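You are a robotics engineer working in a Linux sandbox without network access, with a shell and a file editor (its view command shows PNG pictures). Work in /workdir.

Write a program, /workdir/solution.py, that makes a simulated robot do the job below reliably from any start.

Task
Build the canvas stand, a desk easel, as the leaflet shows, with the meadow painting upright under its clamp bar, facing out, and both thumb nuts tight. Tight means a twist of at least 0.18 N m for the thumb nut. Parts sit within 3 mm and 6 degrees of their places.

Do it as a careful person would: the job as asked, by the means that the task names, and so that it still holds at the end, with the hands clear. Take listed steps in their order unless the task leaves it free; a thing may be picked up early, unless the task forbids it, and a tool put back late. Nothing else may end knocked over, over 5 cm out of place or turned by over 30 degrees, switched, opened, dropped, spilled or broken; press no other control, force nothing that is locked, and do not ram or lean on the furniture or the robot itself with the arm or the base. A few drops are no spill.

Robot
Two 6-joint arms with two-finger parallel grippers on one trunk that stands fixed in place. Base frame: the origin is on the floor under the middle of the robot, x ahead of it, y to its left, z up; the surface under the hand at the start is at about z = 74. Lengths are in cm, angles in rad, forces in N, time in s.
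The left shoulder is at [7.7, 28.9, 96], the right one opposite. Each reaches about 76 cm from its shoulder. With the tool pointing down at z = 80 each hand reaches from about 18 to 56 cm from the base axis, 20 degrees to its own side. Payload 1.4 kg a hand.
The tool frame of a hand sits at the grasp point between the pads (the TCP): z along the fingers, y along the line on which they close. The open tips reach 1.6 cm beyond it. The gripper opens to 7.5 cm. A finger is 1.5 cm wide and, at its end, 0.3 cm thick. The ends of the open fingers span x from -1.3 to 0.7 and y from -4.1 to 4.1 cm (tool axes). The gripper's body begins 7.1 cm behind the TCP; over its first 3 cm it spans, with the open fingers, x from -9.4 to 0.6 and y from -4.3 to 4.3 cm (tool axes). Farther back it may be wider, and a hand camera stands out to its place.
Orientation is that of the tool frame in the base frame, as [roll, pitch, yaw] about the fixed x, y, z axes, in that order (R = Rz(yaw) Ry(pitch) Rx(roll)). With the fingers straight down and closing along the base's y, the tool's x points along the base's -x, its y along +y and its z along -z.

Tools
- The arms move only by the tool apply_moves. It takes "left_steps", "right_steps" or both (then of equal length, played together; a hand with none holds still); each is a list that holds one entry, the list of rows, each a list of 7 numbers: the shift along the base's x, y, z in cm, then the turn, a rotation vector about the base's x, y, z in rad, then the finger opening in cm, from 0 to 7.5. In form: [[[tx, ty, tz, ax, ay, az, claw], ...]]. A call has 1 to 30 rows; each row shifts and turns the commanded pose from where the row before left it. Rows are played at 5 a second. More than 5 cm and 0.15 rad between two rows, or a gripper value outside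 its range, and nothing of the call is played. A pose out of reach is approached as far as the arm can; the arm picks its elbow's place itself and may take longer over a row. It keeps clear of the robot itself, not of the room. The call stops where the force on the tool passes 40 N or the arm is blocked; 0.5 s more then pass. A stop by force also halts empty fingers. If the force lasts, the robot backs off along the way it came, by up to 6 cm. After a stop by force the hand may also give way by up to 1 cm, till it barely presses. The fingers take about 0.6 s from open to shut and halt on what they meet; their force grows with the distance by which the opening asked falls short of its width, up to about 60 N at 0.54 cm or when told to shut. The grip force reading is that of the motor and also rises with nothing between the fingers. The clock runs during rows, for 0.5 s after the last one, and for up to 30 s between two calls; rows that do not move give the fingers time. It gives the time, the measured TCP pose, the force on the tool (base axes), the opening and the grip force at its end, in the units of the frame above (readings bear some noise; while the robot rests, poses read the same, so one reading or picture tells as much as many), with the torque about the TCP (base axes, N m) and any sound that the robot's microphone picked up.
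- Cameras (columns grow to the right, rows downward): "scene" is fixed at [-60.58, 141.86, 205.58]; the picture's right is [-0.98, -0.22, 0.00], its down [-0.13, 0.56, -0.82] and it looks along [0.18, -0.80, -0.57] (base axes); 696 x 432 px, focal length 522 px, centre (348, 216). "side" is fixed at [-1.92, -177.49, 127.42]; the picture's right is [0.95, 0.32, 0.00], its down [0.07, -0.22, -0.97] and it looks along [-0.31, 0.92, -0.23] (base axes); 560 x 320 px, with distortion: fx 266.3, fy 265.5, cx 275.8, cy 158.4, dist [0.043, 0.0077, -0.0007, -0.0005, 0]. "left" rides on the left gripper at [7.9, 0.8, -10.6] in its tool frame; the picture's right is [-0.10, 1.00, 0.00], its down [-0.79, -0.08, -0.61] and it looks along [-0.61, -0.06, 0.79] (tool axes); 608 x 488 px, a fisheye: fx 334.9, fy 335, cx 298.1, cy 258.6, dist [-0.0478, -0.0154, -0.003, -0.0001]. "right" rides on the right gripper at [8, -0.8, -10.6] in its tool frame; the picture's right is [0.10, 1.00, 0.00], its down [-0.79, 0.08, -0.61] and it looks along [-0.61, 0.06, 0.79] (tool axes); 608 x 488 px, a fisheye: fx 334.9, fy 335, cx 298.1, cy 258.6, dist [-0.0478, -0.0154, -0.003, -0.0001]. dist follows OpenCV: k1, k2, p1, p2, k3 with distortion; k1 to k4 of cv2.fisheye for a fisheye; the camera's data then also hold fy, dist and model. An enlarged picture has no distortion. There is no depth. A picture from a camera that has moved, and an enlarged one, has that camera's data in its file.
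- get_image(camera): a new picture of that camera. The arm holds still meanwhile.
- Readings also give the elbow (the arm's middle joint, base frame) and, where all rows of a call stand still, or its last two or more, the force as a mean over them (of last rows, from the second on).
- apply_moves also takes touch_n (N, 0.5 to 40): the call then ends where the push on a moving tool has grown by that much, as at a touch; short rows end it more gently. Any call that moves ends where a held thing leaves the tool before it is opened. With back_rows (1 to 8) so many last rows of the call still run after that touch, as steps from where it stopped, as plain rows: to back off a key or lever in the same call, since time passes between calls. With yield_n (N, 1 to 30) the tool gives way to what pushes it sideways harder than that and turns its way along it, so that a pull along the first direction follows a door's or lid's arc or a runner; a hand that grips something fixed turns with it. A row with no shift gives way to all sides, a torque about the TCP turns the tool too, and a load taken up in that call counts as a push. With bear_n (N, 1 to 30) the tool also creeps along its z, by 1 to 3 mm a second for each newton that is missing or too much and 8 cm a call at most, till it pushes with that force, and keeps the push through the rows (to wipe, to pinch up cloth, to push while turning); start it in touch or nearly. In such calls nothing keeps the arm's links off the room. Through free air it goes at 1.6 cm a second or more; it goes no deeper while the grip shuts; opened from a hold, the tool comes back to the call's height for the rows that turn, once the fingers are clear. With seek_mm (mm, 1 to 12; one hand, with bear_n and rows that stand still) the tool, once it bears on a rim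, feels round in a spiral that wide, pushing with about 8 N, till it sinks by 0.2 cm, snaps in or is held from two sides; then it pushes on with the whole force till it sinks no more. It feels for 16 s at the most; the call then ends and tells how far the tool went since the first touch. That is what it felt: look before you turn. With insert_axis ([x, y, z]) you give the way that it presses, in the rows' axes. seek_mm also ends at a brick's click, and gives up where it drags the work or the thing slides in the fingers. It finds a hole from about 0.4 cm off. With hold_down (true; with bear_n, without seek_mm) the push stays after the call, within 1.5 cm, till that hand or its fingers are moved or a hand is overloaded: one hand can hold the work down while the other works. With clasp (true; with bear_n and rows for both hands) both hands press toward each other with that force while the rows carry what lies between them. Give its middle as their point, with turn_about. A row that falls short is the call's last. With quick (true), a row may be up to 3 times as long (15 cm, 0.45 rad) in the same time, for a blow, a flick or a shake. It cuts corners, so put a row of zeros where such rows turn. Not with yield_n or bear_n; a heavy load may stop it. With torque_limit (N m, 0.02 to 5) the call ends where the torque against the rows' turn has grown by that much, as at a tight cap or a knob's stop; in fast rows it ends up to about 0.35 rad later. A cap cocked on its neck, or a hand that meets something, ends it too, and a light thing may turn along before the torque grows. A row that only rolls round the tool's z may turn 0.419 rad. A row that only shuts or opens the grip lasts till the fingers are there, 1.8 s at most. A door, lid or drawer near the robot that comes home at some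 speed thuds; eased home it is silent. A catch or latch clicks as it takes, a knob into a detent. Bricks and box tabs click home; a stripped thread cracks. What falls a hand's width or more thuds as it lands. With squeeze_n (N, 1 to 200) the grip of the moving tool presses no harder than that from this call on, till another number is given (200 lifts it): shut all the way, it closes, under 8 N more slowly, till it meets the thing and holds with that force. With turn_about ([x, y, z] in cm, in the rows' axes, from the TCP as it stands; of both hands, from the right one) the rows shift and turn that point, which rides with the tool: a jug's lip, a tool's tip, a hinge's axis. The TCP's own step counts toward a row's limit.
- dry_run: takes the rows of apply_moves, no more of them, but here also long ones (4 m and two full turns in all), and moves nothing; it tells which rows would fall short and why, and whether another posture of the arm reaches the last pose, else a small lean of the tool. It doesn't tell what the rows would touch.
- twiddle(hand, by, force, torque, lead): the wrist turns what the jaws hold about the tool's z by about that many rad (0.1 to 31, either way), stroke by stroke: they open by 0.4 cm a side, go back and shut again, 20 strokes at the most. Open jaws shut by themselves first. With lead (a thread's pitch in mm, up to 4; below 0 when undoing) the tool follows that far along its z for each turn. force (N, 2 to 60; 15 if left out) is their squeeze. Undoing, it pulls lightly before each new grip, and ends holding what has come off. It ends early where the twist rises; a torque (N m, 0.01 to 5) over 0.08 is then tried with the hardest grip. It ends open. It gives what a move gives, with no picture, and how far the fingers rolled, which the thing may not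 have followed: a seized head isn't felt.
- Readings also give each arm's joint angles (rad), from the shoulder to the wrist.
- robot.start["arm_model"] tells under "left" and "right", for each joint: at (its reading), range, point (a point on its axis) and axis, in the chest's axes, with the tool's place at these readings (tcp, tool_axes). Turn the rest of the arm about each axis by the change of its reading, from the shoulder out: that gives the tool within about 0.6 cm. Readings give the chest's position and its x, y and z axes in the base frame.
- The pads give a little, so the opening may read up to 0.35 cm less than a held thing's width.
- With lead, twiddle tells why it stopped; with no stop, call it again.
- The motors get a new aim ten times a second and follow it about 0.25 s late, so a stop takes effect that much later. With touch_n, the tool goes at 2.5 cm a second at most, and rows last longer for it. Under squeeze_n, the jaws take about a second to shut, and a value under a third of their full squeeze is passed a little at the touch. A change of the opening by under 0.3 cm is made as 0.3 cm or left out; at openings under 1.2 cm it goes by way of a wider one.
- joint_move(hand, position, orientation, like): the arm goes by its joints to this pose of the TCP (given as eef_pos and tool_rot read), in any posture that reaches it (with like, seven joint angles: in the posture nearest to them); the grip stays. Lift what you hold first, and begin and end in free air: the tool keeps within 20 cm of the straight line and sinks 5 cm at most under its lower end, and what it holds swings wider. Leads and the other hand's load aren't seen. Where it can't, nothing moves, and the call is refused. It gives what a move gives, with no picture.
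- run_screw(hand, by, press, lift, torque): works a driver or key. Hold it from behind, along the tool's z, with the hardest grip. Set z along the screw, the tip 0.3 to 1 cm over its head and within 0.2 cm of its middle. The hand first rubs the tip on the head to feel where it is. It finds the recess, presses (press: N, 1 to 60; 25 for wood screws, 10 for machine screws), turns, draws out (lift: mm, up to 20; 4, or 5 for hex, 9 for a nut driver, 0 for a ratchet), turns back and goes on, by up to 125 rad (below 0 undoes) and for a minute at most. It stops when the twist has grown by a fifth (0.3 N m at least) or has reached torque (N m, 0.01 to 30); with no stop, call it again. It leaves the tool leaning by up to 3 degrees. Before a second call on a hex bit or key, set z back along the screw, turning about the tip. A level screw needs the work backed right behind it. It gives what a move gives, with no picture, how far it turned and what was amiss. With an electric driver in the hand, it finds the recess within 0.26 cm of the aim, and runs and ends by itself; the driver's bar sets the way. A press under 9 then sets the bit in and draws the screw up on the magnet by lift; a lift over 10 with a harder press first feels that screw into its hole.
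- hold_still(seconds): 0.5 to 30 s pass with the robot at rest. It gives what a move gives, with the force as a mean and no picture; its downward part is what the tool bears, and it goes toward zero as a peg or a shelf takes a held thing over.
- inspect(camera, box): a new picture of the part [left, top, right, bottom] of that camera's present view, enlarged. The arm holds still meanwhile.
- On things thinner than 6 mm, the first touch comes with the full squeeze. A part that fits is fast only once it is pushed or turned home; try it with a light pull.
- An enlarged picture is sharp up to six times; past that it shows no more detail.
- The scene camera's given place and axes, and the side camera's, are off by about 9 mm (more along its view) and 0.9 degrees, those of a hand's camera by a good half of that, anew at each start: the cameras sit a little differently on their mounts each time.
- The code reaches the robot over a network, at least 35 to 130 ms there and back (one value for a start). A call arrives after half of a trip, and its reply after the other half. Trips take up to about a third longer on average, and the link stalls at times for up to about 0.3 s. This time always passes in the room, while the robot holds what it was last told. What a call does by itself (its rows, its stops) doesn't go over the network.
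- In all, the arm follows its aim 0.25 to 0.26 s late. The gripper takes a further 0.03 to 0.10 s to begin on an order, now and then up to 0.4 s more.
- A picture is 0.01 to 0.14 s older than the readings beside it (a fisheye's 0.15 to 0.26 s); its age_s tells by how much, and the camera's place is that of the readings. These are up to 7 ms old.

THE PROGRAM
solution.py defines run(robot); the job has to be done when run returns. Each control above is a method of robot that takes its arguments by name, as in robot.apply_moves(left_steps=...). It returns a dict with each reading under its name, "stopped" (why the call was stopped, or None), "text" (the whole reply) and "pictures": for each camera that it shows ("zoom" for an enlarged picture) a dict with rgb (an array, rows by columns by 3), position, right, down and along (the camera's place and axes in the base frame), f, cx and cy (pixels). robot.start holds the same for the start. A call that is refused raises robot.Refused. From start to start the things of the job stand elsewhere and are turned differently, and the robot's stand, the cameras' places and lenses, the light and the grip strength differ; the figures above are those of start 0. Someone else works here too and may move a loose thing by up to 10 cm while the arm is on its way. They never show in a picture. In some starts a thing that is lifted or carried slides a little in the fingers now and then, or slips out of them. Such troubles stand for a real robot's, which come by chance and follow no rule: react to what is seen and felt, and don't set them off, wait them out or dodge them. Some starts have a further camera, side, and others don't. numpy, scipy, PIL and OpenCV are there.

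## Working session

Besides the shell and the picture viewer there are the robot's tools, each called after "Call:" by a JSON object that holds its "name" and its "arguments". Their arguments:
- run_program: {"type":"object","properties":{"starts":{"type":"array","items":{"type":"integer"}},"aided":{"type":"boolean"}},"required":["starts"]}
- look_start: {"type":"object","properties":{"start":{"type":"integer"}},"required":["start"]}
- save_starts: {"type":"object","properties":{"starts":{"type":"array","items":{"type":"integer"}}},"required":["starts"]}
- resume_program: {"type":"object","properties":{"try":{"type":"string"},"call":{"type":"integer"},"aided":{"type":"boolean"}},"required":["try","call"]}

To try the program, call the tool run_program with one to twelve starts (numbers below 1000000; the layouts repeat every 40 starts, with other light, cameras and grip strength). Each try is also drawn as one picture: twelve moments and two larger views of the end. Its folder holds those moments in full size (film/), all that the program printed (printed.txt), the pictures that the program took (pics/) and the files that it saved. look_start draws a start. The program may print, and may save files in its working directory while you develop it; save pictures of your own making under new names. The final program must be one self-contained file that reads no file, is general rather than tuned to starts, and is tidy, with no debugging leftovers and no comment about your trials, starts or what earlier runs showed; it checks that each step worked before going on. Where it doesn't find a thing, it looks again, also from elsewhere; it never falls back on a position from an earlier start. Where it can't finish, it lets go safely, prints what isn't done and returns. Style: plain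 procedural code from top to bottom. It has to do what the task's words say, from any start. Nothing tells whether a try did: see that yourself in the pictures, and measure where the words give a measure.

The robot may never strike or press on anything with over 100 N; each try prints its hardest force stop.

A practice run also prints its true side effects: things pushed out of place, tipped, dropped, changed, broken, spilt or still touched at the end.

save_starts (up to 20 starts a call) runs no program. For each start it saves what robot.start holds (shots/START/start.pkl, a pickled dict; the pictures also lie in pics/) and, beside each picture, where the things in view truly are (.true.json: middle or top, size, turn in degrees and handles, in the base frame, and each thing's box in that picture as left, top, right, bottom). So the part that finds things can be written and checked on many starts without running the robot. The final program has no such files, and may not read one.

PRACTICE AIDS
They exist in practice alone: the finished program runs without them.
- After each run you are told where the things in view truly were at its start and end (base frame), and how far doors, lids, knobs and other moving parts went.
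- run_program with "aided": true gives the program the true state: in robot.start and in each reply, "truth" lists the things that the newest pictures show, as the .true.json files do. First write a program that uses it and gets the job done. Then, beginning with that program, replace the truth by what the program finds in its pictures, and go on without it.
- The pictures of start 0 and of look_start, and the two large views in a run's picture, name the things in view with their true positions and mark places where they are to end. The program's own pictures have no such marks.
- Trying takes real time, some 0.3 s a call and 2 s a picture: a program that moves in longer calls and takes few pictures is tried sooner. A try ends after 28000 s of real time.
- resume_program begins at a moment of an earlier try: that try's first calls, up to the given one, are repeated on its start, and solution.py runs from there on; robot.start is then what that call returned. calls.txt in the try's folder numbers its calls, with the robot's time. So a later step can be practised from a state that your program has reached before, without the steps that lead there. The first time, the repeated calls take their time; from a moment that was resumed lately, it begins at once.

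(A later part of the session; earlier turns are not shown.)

```bash
cd /workdir; cat src/4_estimate.py src/5_vision.py
```

```text
# ------------------------------------------------------------------------------------ what is where
# One Kalman filter holds the errors of both arms and the poses of all things.  An arm has six rows of
# six: joint offsets, errors of its root and its flange, sag under weight, camera mount, passing drift.

ARM_SLOT = {"left": slice(0, 36), "right": slice(36, 72)}
SLOT = {name: slice(72 + 6 * k, 78 + 6 * k) for k, name in enumerate(KINDS)}
STATE = 72 + 6 * len(KINDS)
DRIFT = np.array([0.0015, 0.0015, 0.002, 0.003, 0.003, 0.003])
SAG = np.array([0, 0.5, 0.7, 9, 6, 0]) * 1e-4
ARM_SPREAD = np.r_[[0.04] * 6, [0.015] * 3, [0.4] * 3, [0.01] * 3, [0.15] * 3,
                   0, 1e-4, 1.5e-4, 5e-4, 5e-4, 8e-4, [0.008] * 3, 0.3, 0.35, 0.6, DRIFT]


def spread(angles, shifts, axes=EYE):
    """Covariance of a pose from its spreads about and along the given axes."""
    A = np.kron(np.eye(2), axes[:3, :3])
    return A @ np.diag(np.r_[np.broadcast_to(angles, 3), np.broadcast_to(shifts, 3)] ** 2) @ A.T


def shifted(covariance, T):
    """A covariance given in the axes of T, in the axes that T is given in."""
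    return adjoint(T) @ covariance @ adjoint(T).T


def table_spread(T, angle, shift):
    """Covariance, in its own axes, of a thing that lies on the table."""
    return spread((0.002, 0.002, angle), (shift, shift, 0.02), inv(T))


def note_joints(hand, joints):
    """Take a new joint reading; the drift fades as the arm moves."""
    arm = S.arm[hand]
    change = np.abs(joints - arm.joints).max()
    keep = np.exp(-change / 0.15) * (0.85 if change > 0 else 1)
    drift = np.arange(STATE)[ARM_SLOT[hand]][30:]
    S.x[drift] *= keep
    S.P[drift] *= keep
    S.P[:, drift] *= keep
    S.P[drift, drift] += (1 - keep ** 2) * DRIFT ** 2
    frames = arm_frames(arm.root, joints)
    masses = ((2, frames[2][:3, 3]), (3, frames[3][:3, 3]), (6, (frames[6] @ at(-3, 0, -12))[:3, 3]))
    arm.joints = joints
    arm.lever = np.array([sum(np.cross(place - frames[k][:3, 3], -Z) @ frames[k][:3, axis]
                              for link, place in masses if link > k) for k, axis in enumerate(JOINT_AXES)])


def true_root(hand):
    return S.arm[hand].root @ nudge(S.x[ARM_SLOT[hand]][6:12])


def true_joints(hand, x=None):
    offsets, _, _, sag, _, drift = (S.x if x is None else x)[ARM_SLOT[hand]].reshape(6, 6)
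    return S.arm[hand].joints + offsets + (SAG + sag) * S.arm[hand].lever + drift


def chain(name, x):
    """World pose of a hand or thing in state x, and how it shifts and turns with that state."""
    if name == "table":
        return EYE, np.zeros((6, STATE))
    if name in HANDS:
        errors = x[ARM_SLOT[name]].reshape(6, 6)
        root = S.arm[name].root @ nudge(errors[1])
        frames = arm_frames(root, true_joints(name, x))
        T = frames[-1] @ nudge(errors[2])
        axes = np.stack([adjoint(F)[:, axis] for F, axis in zip(frames, JOINT_AXES)], 1)
        J = np.zeros((6, STATE))
        J[:, ARM_SLOT[name]] = np.hstack([axes, adjoint(root), adjoint(T), axes * S.arm[name].lever,
                                          np.zeros((6, 6)), axes])
        return T, J
    thing = S.things[name]
    T, J = chain(thing.parent, x)
    T = T @ thing.pose @ nudge(x[SLOT[name]])
    J[:, SLOT[name]] += adjoint(T)
    return T, J


def camera_chain(hand, x):
    T, J = chain(hand, x)
    mount = np.arange(STATE)[ARM_SLOT[hand]][24:30]
    T = T @ S.arm[hand].mount @ nudge(x[mount])
    J[:, mount] += adjoint(T)
    return T, J


def where(name):
    return chain(name, S.x)[0]


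def form_of(name):
    return SHAPES[KINDS.get(name, "fingers")]


def middle_of(name):
    return placed(where(name), form_of(name).middle[None])[0]


def put(name, parent, T, covariance):
    """Start the belief about a thing anew: it is at world pose T and moves with its parent."""
    S.things[name] = SimpleNamespace(parent=parent, pose=inv(where(parent)) @ T, firm=False, trust=2)
    slot = SLOT[name]
    S.x[slot] = S.P[slot] = S.P[:, slot] = 0
    S.P[slot, slot] = covariance


def loosen(name, covariance):
    S.P[SLOT[name], SLOT[name]] += covariance
    S.things[name].firm = False


def retwin(name, twin):
    """Describe a symmetric thing by another of its equal poses."""
    S.things[name].pose = S.things[name].pose @ twin
    A, slot = adjoint(inv(twin)), SLOT[name]
    S.P[slot] = A @ S.P[slot]
    S.P[:, slot] = S.P[:, slot] @ A.T


def forget(name):
    """Count a thing as lost.  One that lay on the table is still kept clear of there, until it is found again."""
    S.last_seen[name] = SimpleNamespace(pose=where(name), parent=S.things[name].parent)
    del S.things[name]


def commit(x, P):
    S.x, S.P = x.copy(), (P + P.T) / 2
    for name, thing in S.things.items():
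        thing.pose = thing.pose @ nudge(S.x[SLOT[name]])
        S.x[SLOT[name]] = 0


def children(parent):
    return [name for name, thing in S.things.items() if thing.parent == parent]


# ------------------------------------------------------------------------------------ pictures

GOOD = 0.45  # a thing counts as seen when this share of its outline is found
OPPONENTS = np.array([[0.2, 0.3, 0.1], [1.0, -1.0, 0.0], [0.4, 0.4, -0.8]], np.float32)


def project(lens, points):
    x, y, z = np.moveaxis(points, -1, 0)
    if lens.get("model") == "fisheye":
        off = np.hypot(x, y) + 1e-9
        angle = np.minimum(np.arctan2(off, z), 1.45)
        gain = angle * np.polyval([*lens["dist"][::-1], 1], angle * angle) / off
    else:
        gain = 1 / np.maximum(z, 1e-3)
    return np.stack([lens["f"] * gain * x + lens["cx"], lens.get("fy", lens["f"]) * gain * y + lens["cy"]], -1) - 0.5


def rays(lens, pixels):
    """Directions, in the camera's axes, of the pixels of a fisheye picture."""
    flat = (pixels + 0.5 - (lens["cx"], lens["cy"])) / lens["f"]
    angle = length(flat)
    for _ in range(8):
        angle = np.minimum(length(flat) / np.polyval([*lens["dist"][::-1], 1], angle * angle), 1.45)
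    return np.concatenate([np.sin(angle)[..., None] * unit(flat), np.cos(angle)[..., None]], -1)


def sample(image, pixels):
    u, v = np.moveaxis(pixels.astype(np.float32), -1, 0)
    return cv2.remap(image, u, v, cv2.INTER_LINEAR, borderMode=cv2.BORDER_REPLICATE)


def cell(pic, pixels):
    """Row and column of the pixels, held inside the picture."""
    rows, columns = pic.cover.shape
    return (np.clip(pixels[..., 1] + 0.5, 0, rows - 1).astype(int),
            np.clip(pixels[..., 0] + 0.5, 0, columns - 1).astype(int))


def robot_cover(lens, camera):
    """For each pixel the distance from which on the robot or the picture's border hides things."""
    rows, columns = lens["rgb"].shape[:2]
    cover = np.full((rows, columns), 1e3, np.float32)
    centres = np.vstack([ball_centres(h, true_joints(h), S.arm[h].opening) for h in HANDS])
    centres, radii = placed(inv(camera), centres), np.tile(BALL_RADII, 2) + 0.3
    spots = project(lens, centres)
    sizes = length(project(lens, centres + radii[:, None] * unit(np.cross(centres, Z + 0.01 * X))) - spots)
    for k in np.argsort(-length(centres)):
        if centres[k, 2] > radii[k] and np.abs(spots[k]).max() < 5000:
            cv2.circle(cover, tuple(spots[k].astype(int)), int(min(sizes[k], 3000)),
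                       float(length(centres[k]) - radii[k] / 2), -1)
    cv2.rectangle(cover, (0, 0), (columns - 1, rows - 1), 0, 6)
    if lens.get("model") == "fisheye":
        v, u = np.ogrid[:rows, :columns]
        cover[np.hypot(u - lens["cx"], v - lens["cy"]) > 0.95 * lens["f"]] = 0
    return cover


def table_grey(lens, camera, tones):
    """The commonest colour where the middle of the table must be."""
    x, y = grid(np.arange(38, 62, 0.5), np.arange(-45, 45, 0.5))
    pixels = project(lens, placed(inv(camera), np.stack([x, y, TABLE_Z + 0 * x], -1)))
    pixels = pixels[(np.abs(pixels - (304, 160)) < (270, 150)).all(1)]
    found = sample(tones, pixels[None])[0]
    found = found[found[:, 0] > np.percentile(found[:, 0], 25)][::3]
    alike = length(found[:, None, 1:] - found[None, :, 1:]) < 0.07
    plain = np.exp(-(found[:, 2] / 0.6) ** 2)
    return np.median(found[alike[np.argmax(alike.sum(1) * plain)]], 0)


def prepare(hand, lens):
    """A picture with all that the searches and fits need of it."""
    arm, camera = S.arm[hand], camera_chain(hand, S.x)[0]
    zoom = 1.0 if lens.get("model") == "fisheye" else float(np.clip(lens["f"] / 335, 1, 2.5))
    rgb = lens["rgb"].astype(np.float32)
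    logs = np.log(cv2.GaussianBlur(rgb, (0, 0), 1.0 * zoom) + 6)
    tones = np.dstack([logs[..., 1], logs[..., 0] - logs[..., 1], logs[..., 1] - logs[..., 2]])
    if arm.grey is None:
        arm.grey = table_grey(lens, camera, tones)
    tones -= arm.grey
    odds = np.stack([np.exp(-0.5 * (((tones - np.float32(mean)) / np.float32(width)) ** 2).sum(-1))
                     for mean, width in COLOURS.values()])
    odds /= odds.sum(0) + 0.004
    ridge = tones[..., 0] - cv2.GaussianBlur(tones[..., 0], (0, 0), 5 * zoom)
    pale = np.clip(ridge / 0.12, 0, 1) * (odds[0] + odds[CLASSES.index("paper")])
    balance = np.exp([-arm.grey[1], 0, arm.grey[2]]).astype(np.float32)
    return SimpleNamespace(hand=hand, lens=lens, zoom=zoom, cover=robot_cover(lens, camera),
                           odds=np.concatenate([odds, pale[None], np.full_like(pale, 0.5)[None]]),
                           image=(cv2.GaussianBlur(rgb, (0, 0), 0.6 * zoom) * balance) @ OPPONENTS.T)


def outline(form, T, pick):
    """For poses T in the camera's axes: which edge samples show, whether on the silhouette, and their
    places and outward directions in the thing's axes."""
    view = unit(inv(T)[:, None, :3, 3] - form.centre[pick])
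    first, second = dot(view, form.face[pick]) > 0, dot(view, form.other[pick]) > 0
    pose, k = np.nonzero((first != second) | (first & (form.radius[pick] < 0.2) & (len(T) == 1)))
    rim, view, k = (first != second)[pose, k], view[pose, k], pick[k]
    across = unit(np.cross(form.tangent[k], view))
    across *= np.sign(dot(across, form.out[k]) + 1e-9)[:, None]
    points = form.centre[k] + form.radius[k, None] * np.where(rim[:, None], across, form.out[k])
    return pose, k, rim, points, across


def contrast(pic, form, T, stride=1):
    """How well each pose lays the thing's silhouette on a patch of its colour, and the samples in view."""
    pose, k, rim, points, across = outline(form, T, np.nonzero(form.colour < len(CLASSES) - 1)[0][::stride])
    pose, k, points, across = pose[rim], k[rim], points[rim], across[rim] * length(form.out[k[rim]])[:, None]
    R = T[pose, :3, :3]
    points, across = (R @ points[..., None])[..., 0] + T[pose, :3, 3], (R @ across[..., None])[..., 0]
    inner, outer = cell(pic, project(pic.lens, points - 0.22 * across)), cell(pic, project(pic.lens, points + 0.45 * across))
    shown = (np.minimum(pic.cover[inner], pic.cover[outer]) > length(points)) & (points[:, 2] > 0)
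    colour = form.colour[k]
    value = pic.odds[(colour, *inner)] * (1 - pic.odds[(colour, *outer)]) * (0.6 + 0.4 * pic.odds[(0, *outer)])
    count = np.bincount(pose, shown, len(T))
    return np.bincount(pose, value * shown, len(T)) / (count + 0.3 * (np.bincount(pose, None, len(T)) - count) + 1), count


def scenery(x):
    """All solids of the known things, in the world."""
    names = list(S.things)
    return (np.concatenate([chain(n, x)[0] @ form_of(n).poses for n in names]),
            np.concatenate([form_of(n).half - 0.3 * form_of(n).corner[:, None] * (1, 1, 0) for n in names]))


def hidden(solids, eye, points):
    """Which points lie behind a solid, seen from the eye."""
    poses, half = inv(solids[0]), np.maximum(solids[1][:, None] - 0.06, 0.01)
    start = placed(poses, eye[None])
    way = placed(poses, points) - start + 1e-9
    near, far = (-half - start) / way, (half - start) / way
    enter, leave = np.minimum(near, far).max(-1), np.maximum(near, far).min(-1)
    return ((enter < leave) & (enter < 1) & (leave > 0)).any(0)


def find_edges(pic, name, x, span, solids):
    """Look across each visible edge sample for the edge in the picture, up to span pixels off."""
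    form, T, camera = form_of(name), chain(name, x)[0], camera_chain(pic.hand, x)[0]
    pick = np.nonzero((length(form.out) < 1.1) & ((name in KINDS) | (form.colour < len(CLASSES) - 1)))[0]
    _, k, rim, points, across = outline(form, (inv(camera) @ T)[None], pick)
    seen = placed(inv(camera) @ T, points)
    pixels = project(pic.lens, seen)
    shown = (seen[:, 2] > 1) & (length(seen) > 7.5)
    if name in KINDS:
        shown &= pic.cover[cell(pic, pixels)] > length(seen)
        shown[shown] = ~hidden(solids, camera[:3, 3], placed(T, (points + 0.05 * across)[shown]))
    if (shown & rim).sum() < 6:
        return None
    share = shown[rim].mean()
    k, rim, points, across, seen, pixels = (a[shown] for a in (k, rim, points, across, seen, pixels))
    along = unit(project(pic.lens, seen + 0.01 * rotated(inv(camera) @ T, form.tangent[k])) - pixels)
    normal = along[:, ::-1] * (1, -1)
    normal *= np.sign(dot(normal, project(pic.lens, seen + 0.01 * rotated(inv(camera) @ T, across)) - pixels))[:, None]
    offsets = np.arange(-span - 1, span + 1.1, 0.5)
    track = pixels[:, None] + pic.zoom * offsets[:, None] * normal[:, None]
    profile = sum(sample(pic.image, track + pic.zoom * aside * along[:, None]) for aside in (-1.5, 0, 1.5)) / 3
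    slope = length(profile[:, 2:] - profile[:, :-2]) / (profile[..., :1].mean(1) + 15)
    colour, reach = form.colour[k, None], 2 * pic.zoom * normal[:, None]
    agree = pic.odds[(colour, *cell(pic, track - reach))] * (1 - 0.7 * pic.odds[(colour, *cell(pic, track + reach))])
    agree = np.where(rim[:, None], agree, 0.3)[:, 2:-2]
    peak = (slope[:, 1:-1] >= slope[:, 2:]) & (slope[:, 1:-1] > slope[:, :-2])
    score = peak * np.sqrt(slope[:, 1:-1]) * (0.25 + agree) * np.exp(-(offsets[2:-2] / span) ** 2)
    best, each = score.argmax(1), np.arange(len(k))
    before, top, after = (slope[each, best + d] for d in range(3))
    offset = offsets[best + 2] + 0.25 * (before - after) / np.minimum(before - 2 * top + after, -1e-9)
    weight = peak[each, best] * np.clip((top - 0.02) / 0.05, 0, 1) * np.where(rim, 1, 0.4)
    return SimpleNamespace(k=k, rim=rim, points=points, normal=normal, weight=weight, agree=agree[each, best],
                           target=pixels + pic.zoom * offset[:, None] * normal, offset=offset, shown=share)


def relative_chain(pic, name, x):
    """A thing's pose in the camera's axes, and its step in its own axes for a change of the state."""
    T, J = chain(name, x)
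    camera, K = camera_chain(pic.hand, x)
    return inv(camera) @ T, adjoint(inv(T)) @ (J - K)


def edge_information(pic, T, edges, softness, middle):
    """Normal equations of one thing's edge misfits for a step of that thing."""
    pixels = project(pic.lens, placed(T, edges.points))
    slopes = np.stack([dot(project(pic.lens, placed(T, edges.points + 1e-3 * e)) - pixels, edges.normal) / 1e-3
                       for e in np.eye(3)], 1)
    A, misfit = np.hstack([np.cross(edges.points, slopes), slopes]), dot(edges.target - pixels, edges.normal)
    noise = np.hypot(0.7 * pic.zoom, 0.04 * length(slopes))
    weight = edges.weight / noise ** 2 / (1 + (misfit / (softness * noise)) ** 2) ** 2
    info, pull = A.T @ (A * weight[:, None]), A.T @ (weight * misfit)
    blunt = np.linalg.inv(np.eye(6) + info @ shifted(spread(0.002, 0.02), at(*middle)))
    return blunt @ info, blunt @ pull


def fit(pic, names, x, spans=(7, 5, 3, 2, 2)):
    """Adjust the state so that the things' edges lie on the picture's.  Returns the state, its
    covariance, and for each thing in view the share of its silhouette that was found."""
    P, found = S.P, {}
    for span in spans:
        solids = scenery(x) if S.things else None
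        found = {name: find_edges(pic, name, x, span, solids) for name in names}
        found = {name: edges for name, edges in found.items() if edges is not None}
        for softness in (0.8 * span, 0.4 * span + 0.7) if found else ():
            H, info, pull = [], np.zeros((6 * len(found),) * 2), []
            for k, (name, edges) in enumerate(found.items()):
                T, J = relative_chain(pic, name, x)
                info[6 * k:6 * k + 6, 6 * k:6 * k + 6], b = edge_information(pic, T, edges, softness, form_of(name).middle)
                H.append(J)
                pull.append(b)
            H = np.vstack(H)
            gain = S.P @ H.T @ np.linalg.inv(np.eye(len(H)) + info @ H @ S.P @ H.T)
            step = S.x - x + gain @ (np.concatenate(pull) + info @ H @ (x - S.x))
            x = x + step / max(1, np.abs((H @ step).reshape(-1, 6) / (0.1, 0.1, 0.1, 2, 2, 2)).max())
            P = S.P - gain @ info @ H @ S.P
    return x, P, {name: support(edges) for name, edges in found.items()}


def support(edges):
    good = (np.abs(edges.offset) < 1.3) * edges.weight * np.clip(edges.agree / 0.15, 0, 1)
    return good[edges.rim].sum() / (edges.rim.sum() + 2)


def explore(pic, names, P, x):
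    """Random search, within the covariance P, for the state that best lays the things on their colours."""
    values, axes = np.linalg.eigh(P)
    root = (axes * np.sqrt(np.maximum(values, 0))).T
    chains = [(form_of(name), *relative_chain(pic, name, x)) for name in names]
    elite = np.zeros((1, STATE))
    for scale in (1.3, 0.6, 0.3, 0.15, 0.07):
        trials = elite[S.random.integers(len(elite), size=700)] + scale * S.random.normal(size=(700, STATE)) @ root
        trials = np.vstack([elite, trials])
        score = 0
        for form, T, J in chains:
            poses = nudge(trials @ (adjoint(T) @ J).T) @ T if len(names) > 1 else T @ nudge(trials @ J.T)
            score = score + contrast(pic, form, poses, 3 if len(names) > 1 else 1)[0] * np.sqrt(form.reach)
        elite = trials[np.argsort(-score)[:int(2 + 10 * scale)]]
    return x + elite[0]


def doubt(pic, name, P):
    """By how many pixels the thing may be off in the picture."""
    T, J = relative_chain(pic, name, S.x)
    form = form_of(name)
    points = form.skin[::7]
    G = np.concatenate([-skew(points), np.tile(np.eye(3), (len(points), 1, 1))], -1) @ J
    return 335 * np.mean(np.sqrt(dot(G @ P, G).sum(-1)) / length(placed(T, points)))


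def shown_share(pic, name):
    """The share of a thing's outline that should show in the picture."""
    edges = find_edges(pic, name, S.x, 2, scenery(S.x))
    return 0 if edges is None else edges.shown


def track(pic, names):
    """Fit some things together and take over what those with enough support tell."""
    start = S.x
    x, P, shares = fit(pic, names, start)
    if names and sum(shares.values()) < 0.85 * len(names) and np.median([doubt(pic, name, S.P) for name in names]) > 4.5:
        guess = explore(pic, names, S.P, S.x)
        other = fit(pic, names, guess)
        if sum(other[2].values()) > sum(shares.values()) + 0.03 * len(names):
            start, (x, P, shares) = guess, other
    good = [name for name in shares if shares[name] > GOOD]
    if good and len(good) < len(shares):
        x, P, _ = fit(pic, good, start)
    if good:
        commit(x, P)
    for name in good:
        S.things[name].firm = True
    return shares


def slack(name):
    """Covariance of what may have happened to a thing unseen."""
    if S.things[name].parent in HANDS:
        return shifted(spread((0.01, 0.15, 0.01), (0.5, 0.03, 0.5)), inv(S.things[name].pose) @ at(*PAD))
    return table_spread(where(name), 0.12, 1.0)


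def pooled(shares, sizes):
    """The support of several things taken as one."""
    return sum(shares.get(name, 0) * size for name, size in sizes.items()) / sum(sizes.values())


def regain(pic, name, sizes):
    """Look for a thing, with what it carries, in a wider range round its place; only a clear find is kept."""
    before, laden = deepcopy((S.x, S.P, S.things)), bool(children(name))
    loosen(name, slack(name) * min(1 + laden * (2 - S.things[name].trust), 5) ** 2)
    shares = track(pic, list(sizes))
    if pooled(shares, sizes) > (0.55 if len(sizes) > 2 else 0.65):
        return shares
    S.x, S.P, S.things = before
    return {}


def absorb(pic):
    """Bring the belief in line with a picture.  Returns the support of each thing that should show."""
    due = {name: find_edges(pic, name, S.x, 2, scenery(S.x)) for name in S.things}
    groups = {name: {part: due[part].rim.sum() for part in [name] + children(name) if due[part]}
              for name in S.things if S.things[name].parent != "base"}
    shares = track(pic, [part for name, group in groups.items() if S.things[name].firm for part in group])
    for name, group in groups.items():
        if group and not S.things[name].firm:
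            shares.update(track(pic, list(group)))
        if name in shares and S.things[name].parent != OTHER[pic.hand]:
            if pooled(shares, group) < GOOD and (due[name].shown > 0.35 or sum(group.values()) > 120):
                shares.update(regain(pic, name, group))
            shares[name] = max(shares.get(name, 0), pooled(shares, group))
    return shares


def claimed(pic, names):
    """Mask of the pixels that these things fill."""
    mask, camera = np.zeros(pic.cover.shape, np.uint8), inv(camera_chain(pic.hand, S.x)[0])
    for name in names:
        form = form_of(name)
        for T, half in zip(camera @ where(name) @ form.poses, form.half):
            cuts = [np.linspace(-h, h, int(h / 4) + 2) for h in half + 0.1]
            for a, b, c in zip(*grid(*(range(len(cut) - 1) for cut in cuts))):
                corners = placed(T, np.stack(grid(cuts[0][a:a + 2], cuts[1][b:b + 2], cuts[2][c:c + 2]), -1))
                if corners[:, 2].min() > 1:
                    cv2.fillConvexPoly(mask, cv2.convexHull(project(pic.lens, corners).astype(np.int32)), 1)
    return mask > 0


def likeliest(pic, name, lie):
    """Score and pose on the table that best suit a thing which may lie, that way up, anywhere in the picture."""
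    form, camera = form_of(name), camera_chain(pic.hand, S.x)[0]
    colour = np.bincount(form.colour[form.colour < len(CLASSES) - 1]).argmax()
    taken = claimed(pic, set(S.things) - {name, *children(name)})
    pixels = np.argwhere((pic.odds[colour] > 0.5) & (pic.cover > 100) & ~taken)[:, ::-1]
    if len(pixels) < 10:
        return 0, None
    count = min(30000, 40 * len(pixels))
    sight = rotated(camera, rays(pic.lens, pixels[S.random.integers(len(pixels), size=count)].astype(float)))
    yaw = S.random.uniform(-PI, PI, count)
    poses = turn(2, yaw / 5 - PI / 2 if name == "leaflet" else yaw) @ lie
    anchors = (form.centre - 0.25 * form.out)[form.colour == colour]
    anchors = anchors[S.random.integers(len(anchors), size=(2, count))]
    anchors = anchors[0] + (anchors[1] - anchors[0]) * S.random.uniform(0, name not in ("cup", "painting"), (count, 1))
    anchors = placed(poses, anchors[:, None])[:, 0]
    spots = camera[:3, 3] + sight * ((anchors[:, 2] - camera[2, 3]) / np.minimum(sight[:, 2], -1e-3))[:, None] - anchors
    poses = (at(spots[:, 0], spots[:, 1]) @ poses)[(np.abs(spots[:, :2] - (55, 0)) < (40, 70)).all(1)]
    for keep, stride, jitter in ((150, 3, 0), (40, 2, 0.08), (20, 2, 0.04), (10, 1, 0.02), (1, 1, 0.01)):
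        if not len(poses):
            return 0, None
        if jitter:
            poses = np.repeat(poses, 1500 // len(poses), 0)
            dx, dy, yaw = jitter * S.random.normal(size=(3, len(poses))) * (np.arange(len(poses)) % 10 > 0)
            middles = at(*placed(poses, form.middle[None])[:, 0].T)
            poses = middles @ at(dx * (2 + form.reach), dy * (2 + form.reach)) @ turn(2, yaw) @ inv(middles) @ poses
        score = contrast(pic, form, inv(camera) @ poses, stride)[0]
        score *= ~taken[cell(pic, project(pic.lens, placed(inv(camera) @ poses, form.middle[None])[:, 0]))]
        order = np.argsort(-score)[:keep]
        poses, score = poses[order], score[order]
    return score[0], poses[0]


def evidence(pic, name, x):
    """By how much a thing's edges that are found in the picture, inner ones too, outweigh those that are not."""
    edges = find_edges(pic, name, x, 2, scenery(x))
    return np.sum(np.exp(-(edges.offset / 0.9) ** 2) * edges.weight / np.where(edges.rim, 1, 0.4) - 0.4) if edges else -np.inf


def settle(pic, name, guesses):
    """Fit a thing on the table from rough poses, and from their look-alike turns; keep the best if it is good."""
    form, before, fits = form_of(name), (S.x.copy(), S.P.copy(), dict(S.things)), []
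    for guess in guesses + [T @ form.flip for T in guesses if form.flip is not None]:
        put(name, "table", guess, table_spread(guess, 0.5, 10))
        x, P, shares = fit(pic, [name], S.x, (9, 7, 5, 3, 3, 2, 2))
        if shares.get(name, 0) > 0.55 and (form.reach > 4 or shown_share(pic, name) > 0.7):
            fits.append((evidence(pic, name, x) if len(guesses) > 1 else shares[name], x, P, S.things[name]))
    S.x, S.P, S.things = before
    if fits:
        _, x, P, S.things[name] = max(fits, key=lambda found: found[0])
        S.things[name].firm, S.things[name].trust = True, 0
        commit(x, P)
    return bool(fits)


def discover(pic, name):
    """Search the whole picture for a thing on the table; one that has been handled may lie any way up."""
    lies = form_of(name).lies if name in S.handled else [at(z=REST_FLOOR * (name == "painting")) @ form_of(name).lies[0]]
    found = settle(pic, name, [T for score, T in (likeliest(pic, name, lie) for lie in lies) if score > 0.25])
    if found and name in S.handled:
        S.tumbled.add(name)
    return found
```

```bash
cd /workdir; cat src/6_planning.py src/6b_grips.py src/7_motion.py
```

```text
# ------------------------------------------------------------------------------------ reach and room

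TRUNK = shape([box(at(3, 0, 82), (28, 87, 10), None), box(at(-5, 0, 100), (10, 10, 120), None),
               box(at(6, 30, 94), (11, 11, 16), None), box(at(6, -30, 94), (11, 11, 16), None),
               box(at(65, 76, 88), (60, 16, 28), None), box(at(65, -76, 88), (60, 16, 28), None)])
BALL_SLACK = np.r_[0.3 * (HAND_BALLS[:, 4] == 0), [0.8] * len(ARM_BALLS)]
FLOOR_CREDIT = np.r_[0.15 * (HAND_BALLS[:, 2] > 0), [0] * len(ARM_BALLS)]  # fingertips may go nearer to the table
OUTER_BALLS = np.r_[np.arange(len(HAND_BALLS)), np.arange(2, len(ARM_BALLS)) + len(HAND_BALLS)]
HORIZON = 4.0
HOME = {hand: np.array([0.55 * SIDE[hand], -0.55, 1.95, 1.25, 0, 0]) for hand in HANDS}


def reach(hand, T):
    """True joint angles for tool poses, and the room (about in rad) that is left to the arm's limits."""
    offsets, _, flange = S.x[ARM_SLOT[hand]].reshape(6, 6)[:3]
    joints, stretch = arm_joints(true_root(hand), T @ inv(nudge(flange)))
    read = joints - offsets
    return joints, np.minimum(np.minimum(read - JOINT_LOW, JOINT_HIGH - read).min(-1), stretch / 5)


def layout(*without):
    """Shapes and world poses of the things that lie or stand about."""
    return [(form_of(name), where(name) if name in S.things else thing.pose) for name, thing in {**S.last_seen, **S.things}.items()
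            if name not in without and thing.parent not in (*HANDS, *without) and (name in S.things or thing.parent == "table")]


def stand_before(name, site):
    """Shapes and world poses of the stand at a site, as it is when this part's turn comes."""
    earlier = list(SEATS)[:list(SEATS).index(name)] if name in SEATS else []
    return [(form_of("base"), site)] + [(form_of(part), site @ SEATS[part][0]) for part in earlier]


def gap_to(form, T, points, radii=0.0):
    """How far balls stay from a thing, up to the horizon."""
    radii, gaps = np.broadcast_to(radii, points.shape[:-1]), np.full(points.shape[:-1], HORIZON)
    near = length(points - placed(T, form.middle[None])) < form.reach + HORIZON + radii
    gaps[near] = np.minimum(depth_to(T @ form.poses, form.half, form.corner, points[near]).min(0) - radii[near], HORIZON)
    return gaps.min(-1)


def arm_gap(hand, joints, opening, world):
    """How far an arm stays from the table, the trunk and the things."""
    centres, radii = ball_centres(hand, joints, opening)[..., OUTER_BALLS, :], (BALL_RADII + BALL_SLACK)[OUTER_BALLS]
    as_read = arm_frames(S.arm[hand].root, joints - S.x[ARM_SLOT[hand]][:6])[-1]  # the robot's own guard goes by this
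    gaps = [(centres[..., 2] - TABLE_Z - radii + FLOOR_CREDIT[OUTER_BALLS]).min(-1), gap_to(TRUNK, EYE, centres, radii),
            gap_to(TRUNK, EYE, placed(as_read, gripper_points(opening)), HAND_BALLS[:, 3] + 0.5)]
    return np.minimum.reduce(gaps + [gap_to(form, T, centres, radii) for form, T in world])


def thing_gap(name, poses, world):
    """How far a thing in each of these poses stays from the trunk and the other things."""
    form = form_of(name)
    skin = placed(poses, form.skin[::2])
    gaps = gap_to(TRUNK, EYE, skin)
    for other, T in world:
        near = length(placed(poses, form.middle[None]) - placed(T, other.middle[None]))[..., 0] \
            < form.reach + other.reach + HORIZON
        if near.any():
            theirs = placed(inv(poses[near]) @ T, other.skin[::3])
            gaps[near] = np.minimum.reduce([gaps[near], gap_to(other, T, skin[near]), gap_to(form, EYE, theirs)])
    return gaps


def bulk(hand, joints, load=True):
    """An arm and what it holds as balls: centres and radii."""
    centres = [ball_centres(hand, joints, S.arm[hand].opening)]
    for name in children(hand) if load else ():
        centres.append(placed(true_frames(hand, joints)[-1] @ S.things[name].pose, form_of(name).skin[::6]))
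    centres = np.concatenate(centres, -2)
    return centres, np.r_[BALL_RADII, np.zeros(centres.shape[-2] - len(BALL_RADII))]


def balls_gap(mine, my_radii, theirs, their_radii):
    squares = dot(mine, mine)[..., None] + dot(theirs, theirs)[..., None, :] - 2 * mine @ np.swapaxes(theirs, -1, -2)
    return ((np.sqrt(np.maximum(squares, 0)) - their_radii).min(-1) - my_radii).min(-1)


def mutual_gap(hand, joints, others):
    """How far an arm stays from the other arm in any of the given postures."""
    mine = bulk(hand, joints)
    return np.minimum.reduce([balls_gap(*mine, *bulk(OTHER[hand], other)) for other in np.atleast_2d(others)])


def travel_gap(hand, joints, world):
    """The least gap of an arm with its load in these postures."""
    gaps = np.minimum(arm_gap(hand, joints, S.arm[hand].opening, world),
                      mutual_gap(hand, joints, true_joints(OTHER[hand])) - 2)
    for name in children(hand):
        poses = true_frames(hand, joints)[-1] @ S.things[name].pose
        skin = placed(poses, form_of(name).skin[::3])
        links = ball_centres(hand, joints, 0)[..., len(HAND_BALLS):len(HAND_BALLS) + 11, :]
        gaps = np.minimum.reduce([gaps, thing_gap(name, poses, world), skin[..., 2].min(-1) - TABLE_Z,
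                                  length(skin[..., None, :] - links[..., None, :, :]).min((-1, -2)) - 4.5])
    return gaps


def route(hand, goal, margin=2.5):
    """Joint waypoints from where the arm is to the goal, clear of everything; None if none is found."""
    world, start = layout(), true_joints(hand)
    ends = travel_gap(hand, np.array([start, goal]), world)

    def free(a, b):
        way = np.linspace(a, b, int(np.abs(b - a).max() / 0.025) + 2)
        need = np.minimum.reduce([margin + 0 * way[:, 0], ends[0] - 0.3 + 6 * np.abs(way - start).max(1),
                                  ends[1] - 0.3 + 6 * np.abs(way - goal).max(1)])
        return all((travel_gap(hand, way[part], world) >= need[part]).all()
                   for part in (slice(2, None, 5), slice(None)) if len(way[part]))

    def effort(a, b):
        return length((a - b) * (1.5, 1.5, 1.2, 0.7, 0.7, 0.5))

    if free(start, goal):
        return np.array([goal])
    count = 500
    vias = start + S.random.uniform(0, 1, (count, 1)) * (goal - start) + S.random.uniform(0, 1, (count, 1)) * (
        S.random.normal(size=(count, 6)) * 0.6 - (0, 0.7, 0, 0, 0, 0))
    vias = np.clip(vias, JOINT_LOW + 0.2 + (0, 0.4, 0.5, 0, 0, 0), JOINT_HIGH - 0.2)
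    vias = vias[travel_gap(hand, vias, world) > margin + 0.5]
    onward, backward = [], []
    for via in vias[np.argsort(effort(start, vias) + effort(vias, goal))][:150:2]:
        reached, reaches = free(start, via), free(via, goal)
        if reached and reaches:
            return np.array([via, goal])
        onward += [via] * reached
        backward += [via] * reaches
    pairs = sorted(((a, b) for a in onward for b in backward), key=lambda pair: effort(*pair))
    for a, b in pairs[:40]:
        if free(a, b):
            return np.array([a, b, goal])
    return None


# ------------------------------------------------------------------------------------ grips

HAND_GAP = 2.5
PLAY, RELEASE = 1.8, 1.2  # the fingers open this much wider than a thing, to take it and to leave it
SQUEEZE = {"nut": 30, "cup": 15, "painting": 30}
ALL_ROUND = np.arange(24) * PI / 12
FROM_ABOVE = PI + np.arange(8) * PI / 18


def grips_across(axis, width, anchors, angles=ALL_ROUND, aside=PAD[0]):
    """Tool poses that close along one axis of a thing, with the pads' tips at the anchors."""
    k, angle, spin = grid(range(len(anchors[0])), angles, (0, PI))
    across = (turn(2, -PI / 2), EYE, turn(0, PI / 2))[axis]
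    poses = at(*np.array(anchors)[:, k]) @ across @ turn(1, angle) @ turn(2, spin) @ at(-aside, 0, -PAD[2])
    return poses, np.full(len(poses), float(width))


def with_raised(form, poses, width):
    """Adds the same grips raised as far as the table demands, for each way the thing can lie."""
    T = np.array(form.lies)[:, None] @ poses
    height = placed(T, gripper_points(width + PLAY))[..., 2] - (BALL_RADII + BALL_SLACK - FLOOR_CREDIT)[:len(HAND_BALLS)]
    lift = TABLE_Z + 0.45 - height.min(-1)
    keep = (np.abs(T[..., 2, 1]) < 0.1) & (lift > 0.05) & (lift < 1.3)
    raised = inv(np.array(form.lies))[:, None] @ at(z=lift) @ T
    return np.concatenate([poses, raised[keep]]), np.r_[width, np.broadcast_to(width, keep.shape)[keep]]


def grip_set(kind, weight, *groups):
    """All grips of a thing that give the pads enough hold, each with a cost for its weakness."""
    form, squeeze = SHAPES[kind], SQUEEZE.get(kind, 55)
    poses, width = with_raised(form, *(np.concatenate(parts) for parts in zip(*groups)))
    x, z = grid(np.arange(-1.1, 0.6, 0.2), np.arange(-1.1, 1.6, 0.2))
    pad = np.stack([x, 0 * x, z], -1)
    touch = np.ones((len(poses), len(pad)), bool)
    for side in (-1, 1):
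        points = placed(poses @ at(y=side * (width / 2 - 0.15)), pad)
        touch &= depth_to(form.poses, form.half, form.corner, points).min(-2) < 0
    count = touch.sum(1) + 1e-9
    centre = touch @ pad / count[:, None]
    radius = (touch * length(pad - centre[:, None])).sum(1) / count + 1e-3
    lever = length((placed(inv(poses), form.middle[None])[:, 0] - centre) * (1, 0, 1))
    cost = 10 / count + weight * lever / (radius * squeeze)
    palm = gap_to(form, EYE, placed(poses, gripper_points(np.minimum(width + PLAY, 7.5))), HAND_BALLS[:, 3])
    keep = (count > 15) & (cost < 1.8) & (palm > 0.6)
    return SimpleNamespace(pose=poses[keep], width=width[keep], cost=cost[keep], least=0.35,
                           number=np.arange(keep.sum()))


def bar_grips(kind, weight, places):
    form = SHAPES[kind]
    (_, wide, thick), (_, y, z) = 2 * form.half[0], form.poses[0][:3, 3]
    return grip_set(kind, weight, grips_across(1, wide, grid(places, [y], [z])), grips_across(2, thick, grid(places, [y], [z])))


def all_grips():
    socket_tops = placed(RISE, np.array([[-6, 0, -2.2], [6, 0, -2.2]])).T
    return {
        "base": grip_set("base", 4, grips_across(0, 3.6, socket_tops)),
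        "upright": grip_set("upright", 0.25, grips_across(0, 2.0, grid([0], [0], (6, 8, 10.5))),
                            grips_across(0, 1.4, grid([0], [0], (14, 19))), grips_across(1, 1.2, grid([0], [0], (8, 15)))),
        "ledge": bar_grips("ledge", 1.0, (-8.8, -7.8, -4, 0, 4, 7.8, 8.8)),
        "back rail": bar_grips("back rail", 0.45, (0, 3.5, 5.5, 6.7)),
        "clamp bar": bar_grips("clamp bar", 0.8, (-6.7, -4, 0, 4, 6.7)),
        "head rail": bar_grips("head rail", 0.3, (0, 3.5, 6.7)),
        "nut": grip_set("nut", 0.3, grips_across(1, 2.6, grid([0], [0], [1.1]), FROM_ABOVE, 0),
                        grips_across(1, 2.6, grid([0], [0], [0.9]), ALL_ROUND[:10:3], 0), grips_across(2, 1.4, grid([0], [0], [0.7]))),
        "cup": grip_set("cup", 0.3, grips_across(1, 3.7, grid([0], [0], (2.1, 3)), ALL_ROUND[:13]),
                        grips_across(2, 4.2, grid([0], [0], [2.1]))),
        "painting": grip_set("painting", 0.8, grips_across(1, 1.6, grid((-7, -3, 0, 3, 7), [0], (10.9, 11.7))),
                             grips_across(1, 1.6, grid((-7.5, 7.5), [0], (5.5, 8.5))), grips_across(1, 1.6, grid((-4, 4), [0], [1.6]))),
    }


GRIPS = all_grips()


def few(grips, extra, count=None):
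    """A varied handful of the cheapest grips, with an extra cost added."""
    cost = grips.cost + extra
    k = np.argsort(cost + S.random.uniform(0, 0.6, len(cost)))[:np.isfinite(cost).sum()][:count]
    return SimpleNamespace(pose=grips.pose[k], width=grips.width[k], cost=cost[k], least=grips.least, number=grips.number[k])


def present_grip(name):
    """The grip that a hand has on a thing; it is judged less strictly than one that is only planned."""
    return SimpleNamespace(pose=inv(S.things[name].pose)[None], width=np.array([S.arm[S.things[name].parent].opening]),
                           cost=np.zeros(1), least=0.02, number=np.zeros(1, int))


def backed(T, distance, upward=0.8):
    """Tool poses drawn back and up from a grip, in the plane of the fingers."""
    y, z = T[..., :3, 1], T[..., :3, 2]
    return at(*np.moveaxis(distance * unit(upward * (Z - y * y[..., 2:]) - z), -1, 0)) @ T


def path_cost(hand, poses, opening, world, least):
    """Cost of taking the tool through each column of poses; infinite where it cannot go.
    Without a world only the arm's reach is judged."""
    joints, room = reach(hand, poses)
    room = np.where(np.abs(np.diff(joints, axis=0)).max(0).max(-1) < 1.2, room.min(0), 0)
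    cost = np.where(room > least / 6, 0.08 / np.maximum(room, 0.05), np.inf)
    for posture in S.shunned[hand]:
        cost += 1.5 * (np.abs(joints[0] - posture).max(-1) < 0.25)
    for station in joints if world is not None else ():
        left = np.isfinite(cost)
        gap = arm_gap(hand, station[left], np.broadcast_to(np.minimum(opening, 7.5), cost.shape)[left], world)
        cost[left] += np.where(gap > least, 0.3 / len(joints) / np.maximum(gap, 0.3), np.inf)
    return cost


def table_cost(hand, name, T, world, grips):
    """Cost of picking up or putting down a thing at T, for each twin turn and grip."""
    poses = T[..., None, None, :, :] @ form_of(name).twins[:, None] @ grips.pose
    cost = path_cost(hand, np.stack([poses, backed(poses, 5), at(z=4.5) @ poses]), grips.width + PLAY, world, grips.least)
    return cost + np.where(np.abs(poses[..., 2, 1]) < 0.15, 0, np.inf)


TIPS = np.arange(8) * 0.14


def tipping(T, grip, angle, share):
    """Tool poses that tip the painting, standing at T, toward the robot by an angle while the fingers close.
    The hand keeps its own tilt; the painting turns about the near edge of its rest until the two agree."""
    facing = np.sign(T[0, 1])
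    hinge, pads = at(0, -3 * facing, -REST_FLOOR), at(*np.moveaxis(placed(grip, PAD[None])[..., 0, :], -1, 0))
    return (T @ hinge @ turn(0, facing * angle * share) @ inv(hinge)
            @ pads @ turn(0, facing * angle * (1 - share)) @ inv(pads) @ grip)


def tipping_cost(hand, T, world, grips):
    """Cost of taking the painting out of its rest, for each angle of tipping and grip."""
    first, last = (tipping(T, grips.pose, TIPS[:, None], share) for share in (0, 1))
    poses = np.stack([first, backed(first, 5), last, last @ inv(grips.pose) @ at(z=4.5) @ grips.pose])
    cost = path_cost(hand, poses, grips.width + PLAY + 3 * TIPS[:, None], world, grips.least)
    from_above = (grips.pose[:, 2, 2] < -0.8) & (grips.pose[:, 2, 3] > 11)
    return cost + np.where(from_above | (TIPS[:, None] == 0), 2.5 * TIPS[:, None], np.inf)


def seat_path(name):
    """Poses, relative to its seat, that a part passes on its way there; the first is the seat itself."""
    entry = SEATS[name][1][0]
    if KINDS[name] == "nut":
        return at(z=[THREAD, THREAD, 1, 1.2, entry + 1]) @ turn(2, np.array([0, -0.9, 0, 0.9, 0]))
    return at(y=-2.5 * (name == "painting") * np.array([0, 0, 1]), z=[0, entry / 2, entry + 3])


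def seat_cost(hand, name, base, world, grips):
    """Cost of mounting a part on the base, for each twin turn and grip."""
    path = (base @ SEATS[name][0] @ seat_path(name))[:, None, None] @ form_of(name).twins[:, None] @ grips.pose
    screwed = KINDS[name] == "nut"
    cost = path_cost(hand, np.concatenate([backed(path[:1], 2 if screwed else 5), path]), grips.width + RELEASE, world, grips.least)
    lever = np.abs(placed(grips.pose, PAD[None])[:, 0, 0]) * (name in BARS)
    unfit = (screwed & (grips.pose[:, 2, 2] > -0.99)) | (lever * (name == "head rail") > 4.5)
    return cost + np.where(unfit, np.inf, (0.15 + 0.15 * S.setbacks) * lever)


def hands_gap(mine, my_width, theirs, their_width):
    """About how far apart two hands stay with these grips, as one comes in and the other leaves."""
    some = slice(len(HAND_BALLS) - 1, 0, -3)
    a, b = ([placed(poses @ at(z=back), gripper_points(width + PLAY)[..., some, :]) for back in (0, -5)]
            for poses, width in ((mine, my_width), (theirs, their_width)))
    return np.minimum.reduce([balls_gap(a[i], HAND_BALLS[some, 3], b[j], HAND_BALLS[some, 3])
                              for i, j in ((0, 0), (0, 1), (1, 0))]) - 0.5


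def air_poses(name, count):
    """Random poses of a thing in the air between the arms."""
    poses = at(*S.random.uniform((26, -28, 88), (54, 28, 118), (count, 3)).T)
    poses[:, :3, :3] = Rotation.from_quat(S.random.normal(size=(count, 4))).as_matrix()
    return poses @ at(*-form_of(name).middle)


def pass_costs(name, giver, offered, asked):
    """Rough cost of passing a thing on, for each offered grip, twin turn and asked grip."""
    poses, theirs = air_poses(name, 1200), form_of(name).twins[:, None] @ asked.pose
    reached = np.array([reach(OTHER[giver], T @ theirs)[1] > 0.13 for T in poses[:, None, None]], np.float32)
    costs = np.full((len(offered.cost), *theirs.shape[:2]), np.inf)
    for k, (grip, width) in enumerate(zip(offered.pose, offered.width)):
        shared = reached[reach(giver, poses @ grip)[1] > 0.13].sum(0) + 1e-3
        gap = hands_gap(grip, width, theirs, asked.width)
        costs[k] = np.where((gap > HAND_GAP) & (shared > 1), 1 / np.maximum(gap, 1) + 2 / np.sqrt(shared), np.inf)
    return costs + asked.cost


def plan_handover(name, giver, offered, asked):
    """Where in the air the other hand can take a thing over.  Returns the cost, the giver's grip number,
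    the thing's pose, and the twin turn and grip number of the taker."""
    if not len(offered.cost) or not len(asked.cost):
        return (np.inf,)
    form, taker, world, poses = form_of(name), OTHER[giver], layout(name), air_poses(name, 4000)
    costs = pass_costs(name, giver, offered, asked) + offered.cost[:, None, None]
    order = np.argsort(costs + S.random.uniform(0, 0.7, costs.shape), None)[:min(20, np.isfinite(costs).sum())]
    if not len(order):
        return (np.inf,)
    a, twin, b = np.unravel_index(order, costs.shape)
    mine, theirs = (np.stack([grips, grips @ at(z=-5)]) for grips in (offered.pose[a], form.twins[twin] @ asked.pose[b]))
    total = costs[a, twin, b] + sum(path_cost(hand, poses[:, None] @ way[:, None], 0, None, 0.7)
                                    for hand, way in ((giver, mine), (taker, theirs)))
    for p, k in zip(*np.unravel_index(np.argsort(total, None)[:min(150, np.isfinite(total).sum())], total.shape)):
        my_joints, their_joints = reach(giver, poses[p] @ mine[:, k])[0], reach(taker, poses[p] @ theirs[:, k])[0]
        my_opening, their_opening = offered.width[a[k]] + PLAY, asked.width[b[k]] + PLAY
        gaps = balls_gap(ball_centres(giver, my_joints[:, None], my_opening), BALL_RADII,
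                         ball_centres(taker, their_joints, their_opening), BALL_RADII)
        if min(gaps.min(), arm_gap(giver, my_joints, my_opening, world).min(), arm_gap(taker, their_joints, their_opening, world).min(),
               thing_gap(name, poses[p][None], world)[0], placed(poses[p], form.skin)[:, 2].min() - TABLE_Z - 3) > HAND_GAP:
            return total[p, k], offered.number[a[k]], poses[p], twin[k], asked.number[b[k]]
    return (np.inf,)


# ------------------------------------------------------------------------------------ moving and looking

def note(reply):
    S.reply = reply
    for hand in HANDS:
        if hand + "_joint angles" in reply:
            note_joints(hand, read_joints(reply, hand))
            S.arm[hand].opening = reply[hand + "_grip_width"]
    return reply


def check_holds():
    for hand in HANDS:
        for name in children(hand):
            if S.arm[hand].opening < S.arm[hand].hold - 0.6:
                forget(name)
                raise Trouble(f"the {name} left the fingers")


def play(hand, steps, **options):
    """Play rows of shift and turn.  Returns why they were cut short, or None."""
    rows = [[float(v) for v in (*step, S.arm[hand].claw)] for step in steps]
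    for first in range(0, len(rows), 30):
        reply = note(S.robot.apply_moves(**{hand + "_steps": [rows[first:first + 30]]}, **options))
        stopped = reply["stopped"] or ("the arm touched something" if "leant on" in reply["text"] else None)
        if stopped and children(hand):
            note(S.robot.hold_still(seconds=0.5))
        check_holds()
        if stopped:
            return stopped
    return None


def follow(hand, path, pace=1.0, **options):
    """Move through true joint waypoints, counted from where the arm is; pace 1 is 3 cm a row."""
    arm, path = S.arm[hand], np.vstack([true_joints(hand), path])
    way = np.vstack([np.linspace(a, b, int(np.abs(b - a).max() / 0.01) + 2) for a, b in zip(path, path[1:])])
    way += arm.joints - path[0]
    poses = arm_frames(arm.root, way)[-1]
    far, angle = apart(poses[:-1], poses[1:])
    effort = np.r_[0, np.cumsum(np.maximum.reduce([far / 3, angle / 0.1, np.abs(np.diff(way, axis=0)).max(1) / 0.12]))]
    count = int(effort[-1] / pace) + 1
    speeds = np.r_[0.4, 0.7, np.ones(count - 1), 0.6, 0.3] if count > 3 else np.ones(count)
    marks = np.r_[0, np.cumsum(speeds)] / speeds.sum() * effort[-1]
    poses = arm_frames(arm.root, np.stack([np.interp(marks, effort, angles) for angles in way.T], 1))[-1]
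    steps = np.hstack([np.diff(poses[:, :3, 3], axis=0), step_of(poses[1:] @ inv(poses[:-1]))[:, :3]])
    return play(hand, np.vstack([steps, np.zeros((1 + (count > 3), 6))]), **options)


def straight(hand, goal, pace=0.5, start=None, **options):
    """One straight move of the tool toward a true pose, reckoned from where it is or from a given start."""
    start = where(hand) if start is None else start
    far, angle = apart(start, goal)
    joints, room = reach(hand, between(start, goal, np.linspace(0, 1, int(max(far, 20 * angle)) + 2)))
    if room.min() < min(room[0], 0) - 0.06:
        raise Trouble(f"the {hand} hand cannot reach there")
    return follow(hand, joints[1:] - joints[0] + true_joints(hand), pace, **options)


def glide(hand, goal, pace=0.5, within=0.15, tries=3, tip=ZERO):
    """Move straight to a pose and trim what the soft joints leave over; tip is the point that counts."""
    for _ in range(tries):
        stopped = straight(hand, goal, pace)
        far, angle = apart(where(hand) @ at(*tip), goal @ at(*tip))
        if stopped:
            raise Trouble(f"the {hand} hand was stopped: {stopped}")
        if far < within and angle < 0.003 + within / 12:
            break
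    return far


def travel(hand, goal, pace=1.0):
    """Go to true joint angles by a free way; the other arm makes room if it has to."""
    other = OTHER[hand]
    for attempt in range(4):
        blocked = mutual_gap(hand, np.linspace(true_joints(hand), goal, 12), true_joints(other)).min() < 5
        crossed = SIDE[hand] * (true_frames(hand, goal)[-1] - where(other))[1, 3] < 0
        if (blocked or crossed or attempt) and not children(other) and np.abs(true_joints(other) - HOME[other]).max() > 0.2:
            way = route(other, HOME[other])
            if way is not None:
                follow(other, way, 1.3)
        way = route(hand, goal, 2.5 if attempt < 2 else 1.2)
        if way is not None:
            stopped = follow(hand, way, pace if children(hand) else 1.3)
            for name in children(hand):
                loosen(name, slack(name) / 4)
            if np.abs(true_joints(hand) - goal).max() < 0.12:
                return
            if stopped:
                raise Trouble(f"the {hand} hand was stopped: {stopped}")
    raise Trouble(f"no free way was found for the {hand} hand")


def set_claw(hand, opening, squeeze=200):
    S.arm[hand].claw = float(np.clip(opening, 0, 7.5))
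    play(hand, np.zeros((1, 6)), squeeze_n=squeeze)


def snap(hand, focus=None, radius=None):
    """A picture from a hand's camera; with a focus, an enlarged one of the ball round that point."""
    if focus is None:
        return prepare(hand, S.robot.get_image(camera=hand)["pictures"][hand])
    lens, seen = S.robot.start["pictures"][hand], placed(inv(camera_chain(hand, S.x)[0]), focus[None])[0]
    half = int(np.clip(lens["f"] * radius / length(seen), 50, 200))
    u, v = np.clip(project(lens, seen), half, np.array(lens["rgb"].shape[1::-1]) - half - 1).astype(int).tolist()
    return prepare(hand, S.robot.inspect(camera=hand, box=[u - half, v - half, u + half, v + half])["pictures"]["zoom"])


def chart_table(pic):
    """Add what a picture shows of the table top to its map."""
    seen = placed(inv(camera_chain(pic.hand, S.x)[0]), S.floor)
    spots = cell(pic, project(pic.lens, seen))
    shown = (pic.cover[spots] > 100) & (seen[:, 2] > 0) & ~claimed(pic, S.things)[spots]
    S.grey_votes += shown * (pic.odds[0][spots] - 0.6)


def table_margin(points):
    """How far points lie inside the table's outline."""
    top = cv2.morphologyEx((S.grey_votes > 0.1).reshape(MAP_CELLS).astype(np.uint8), cv2.MORPH_OPEN, np.ones((5, 5)))
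    _, labels, stats, _ = cv2.connectedComponentsWithStats(top)
    inside = S.floor[labels.ravel() == 1 + stats[1:, cv2.CC_STAT_AREA].argmax(), :2]
    corners = cv2.convexHull(inside.astype(np.float32))[:, 0]
    inward = unit(np.roll(corners, -1, 0) - corners)[:, ::-1] * (-1, 1)
    return (points[..., :2] @ inward.T - dot(corners, inward)).min(-1)


MAP_CELLS = (85, 151)
```

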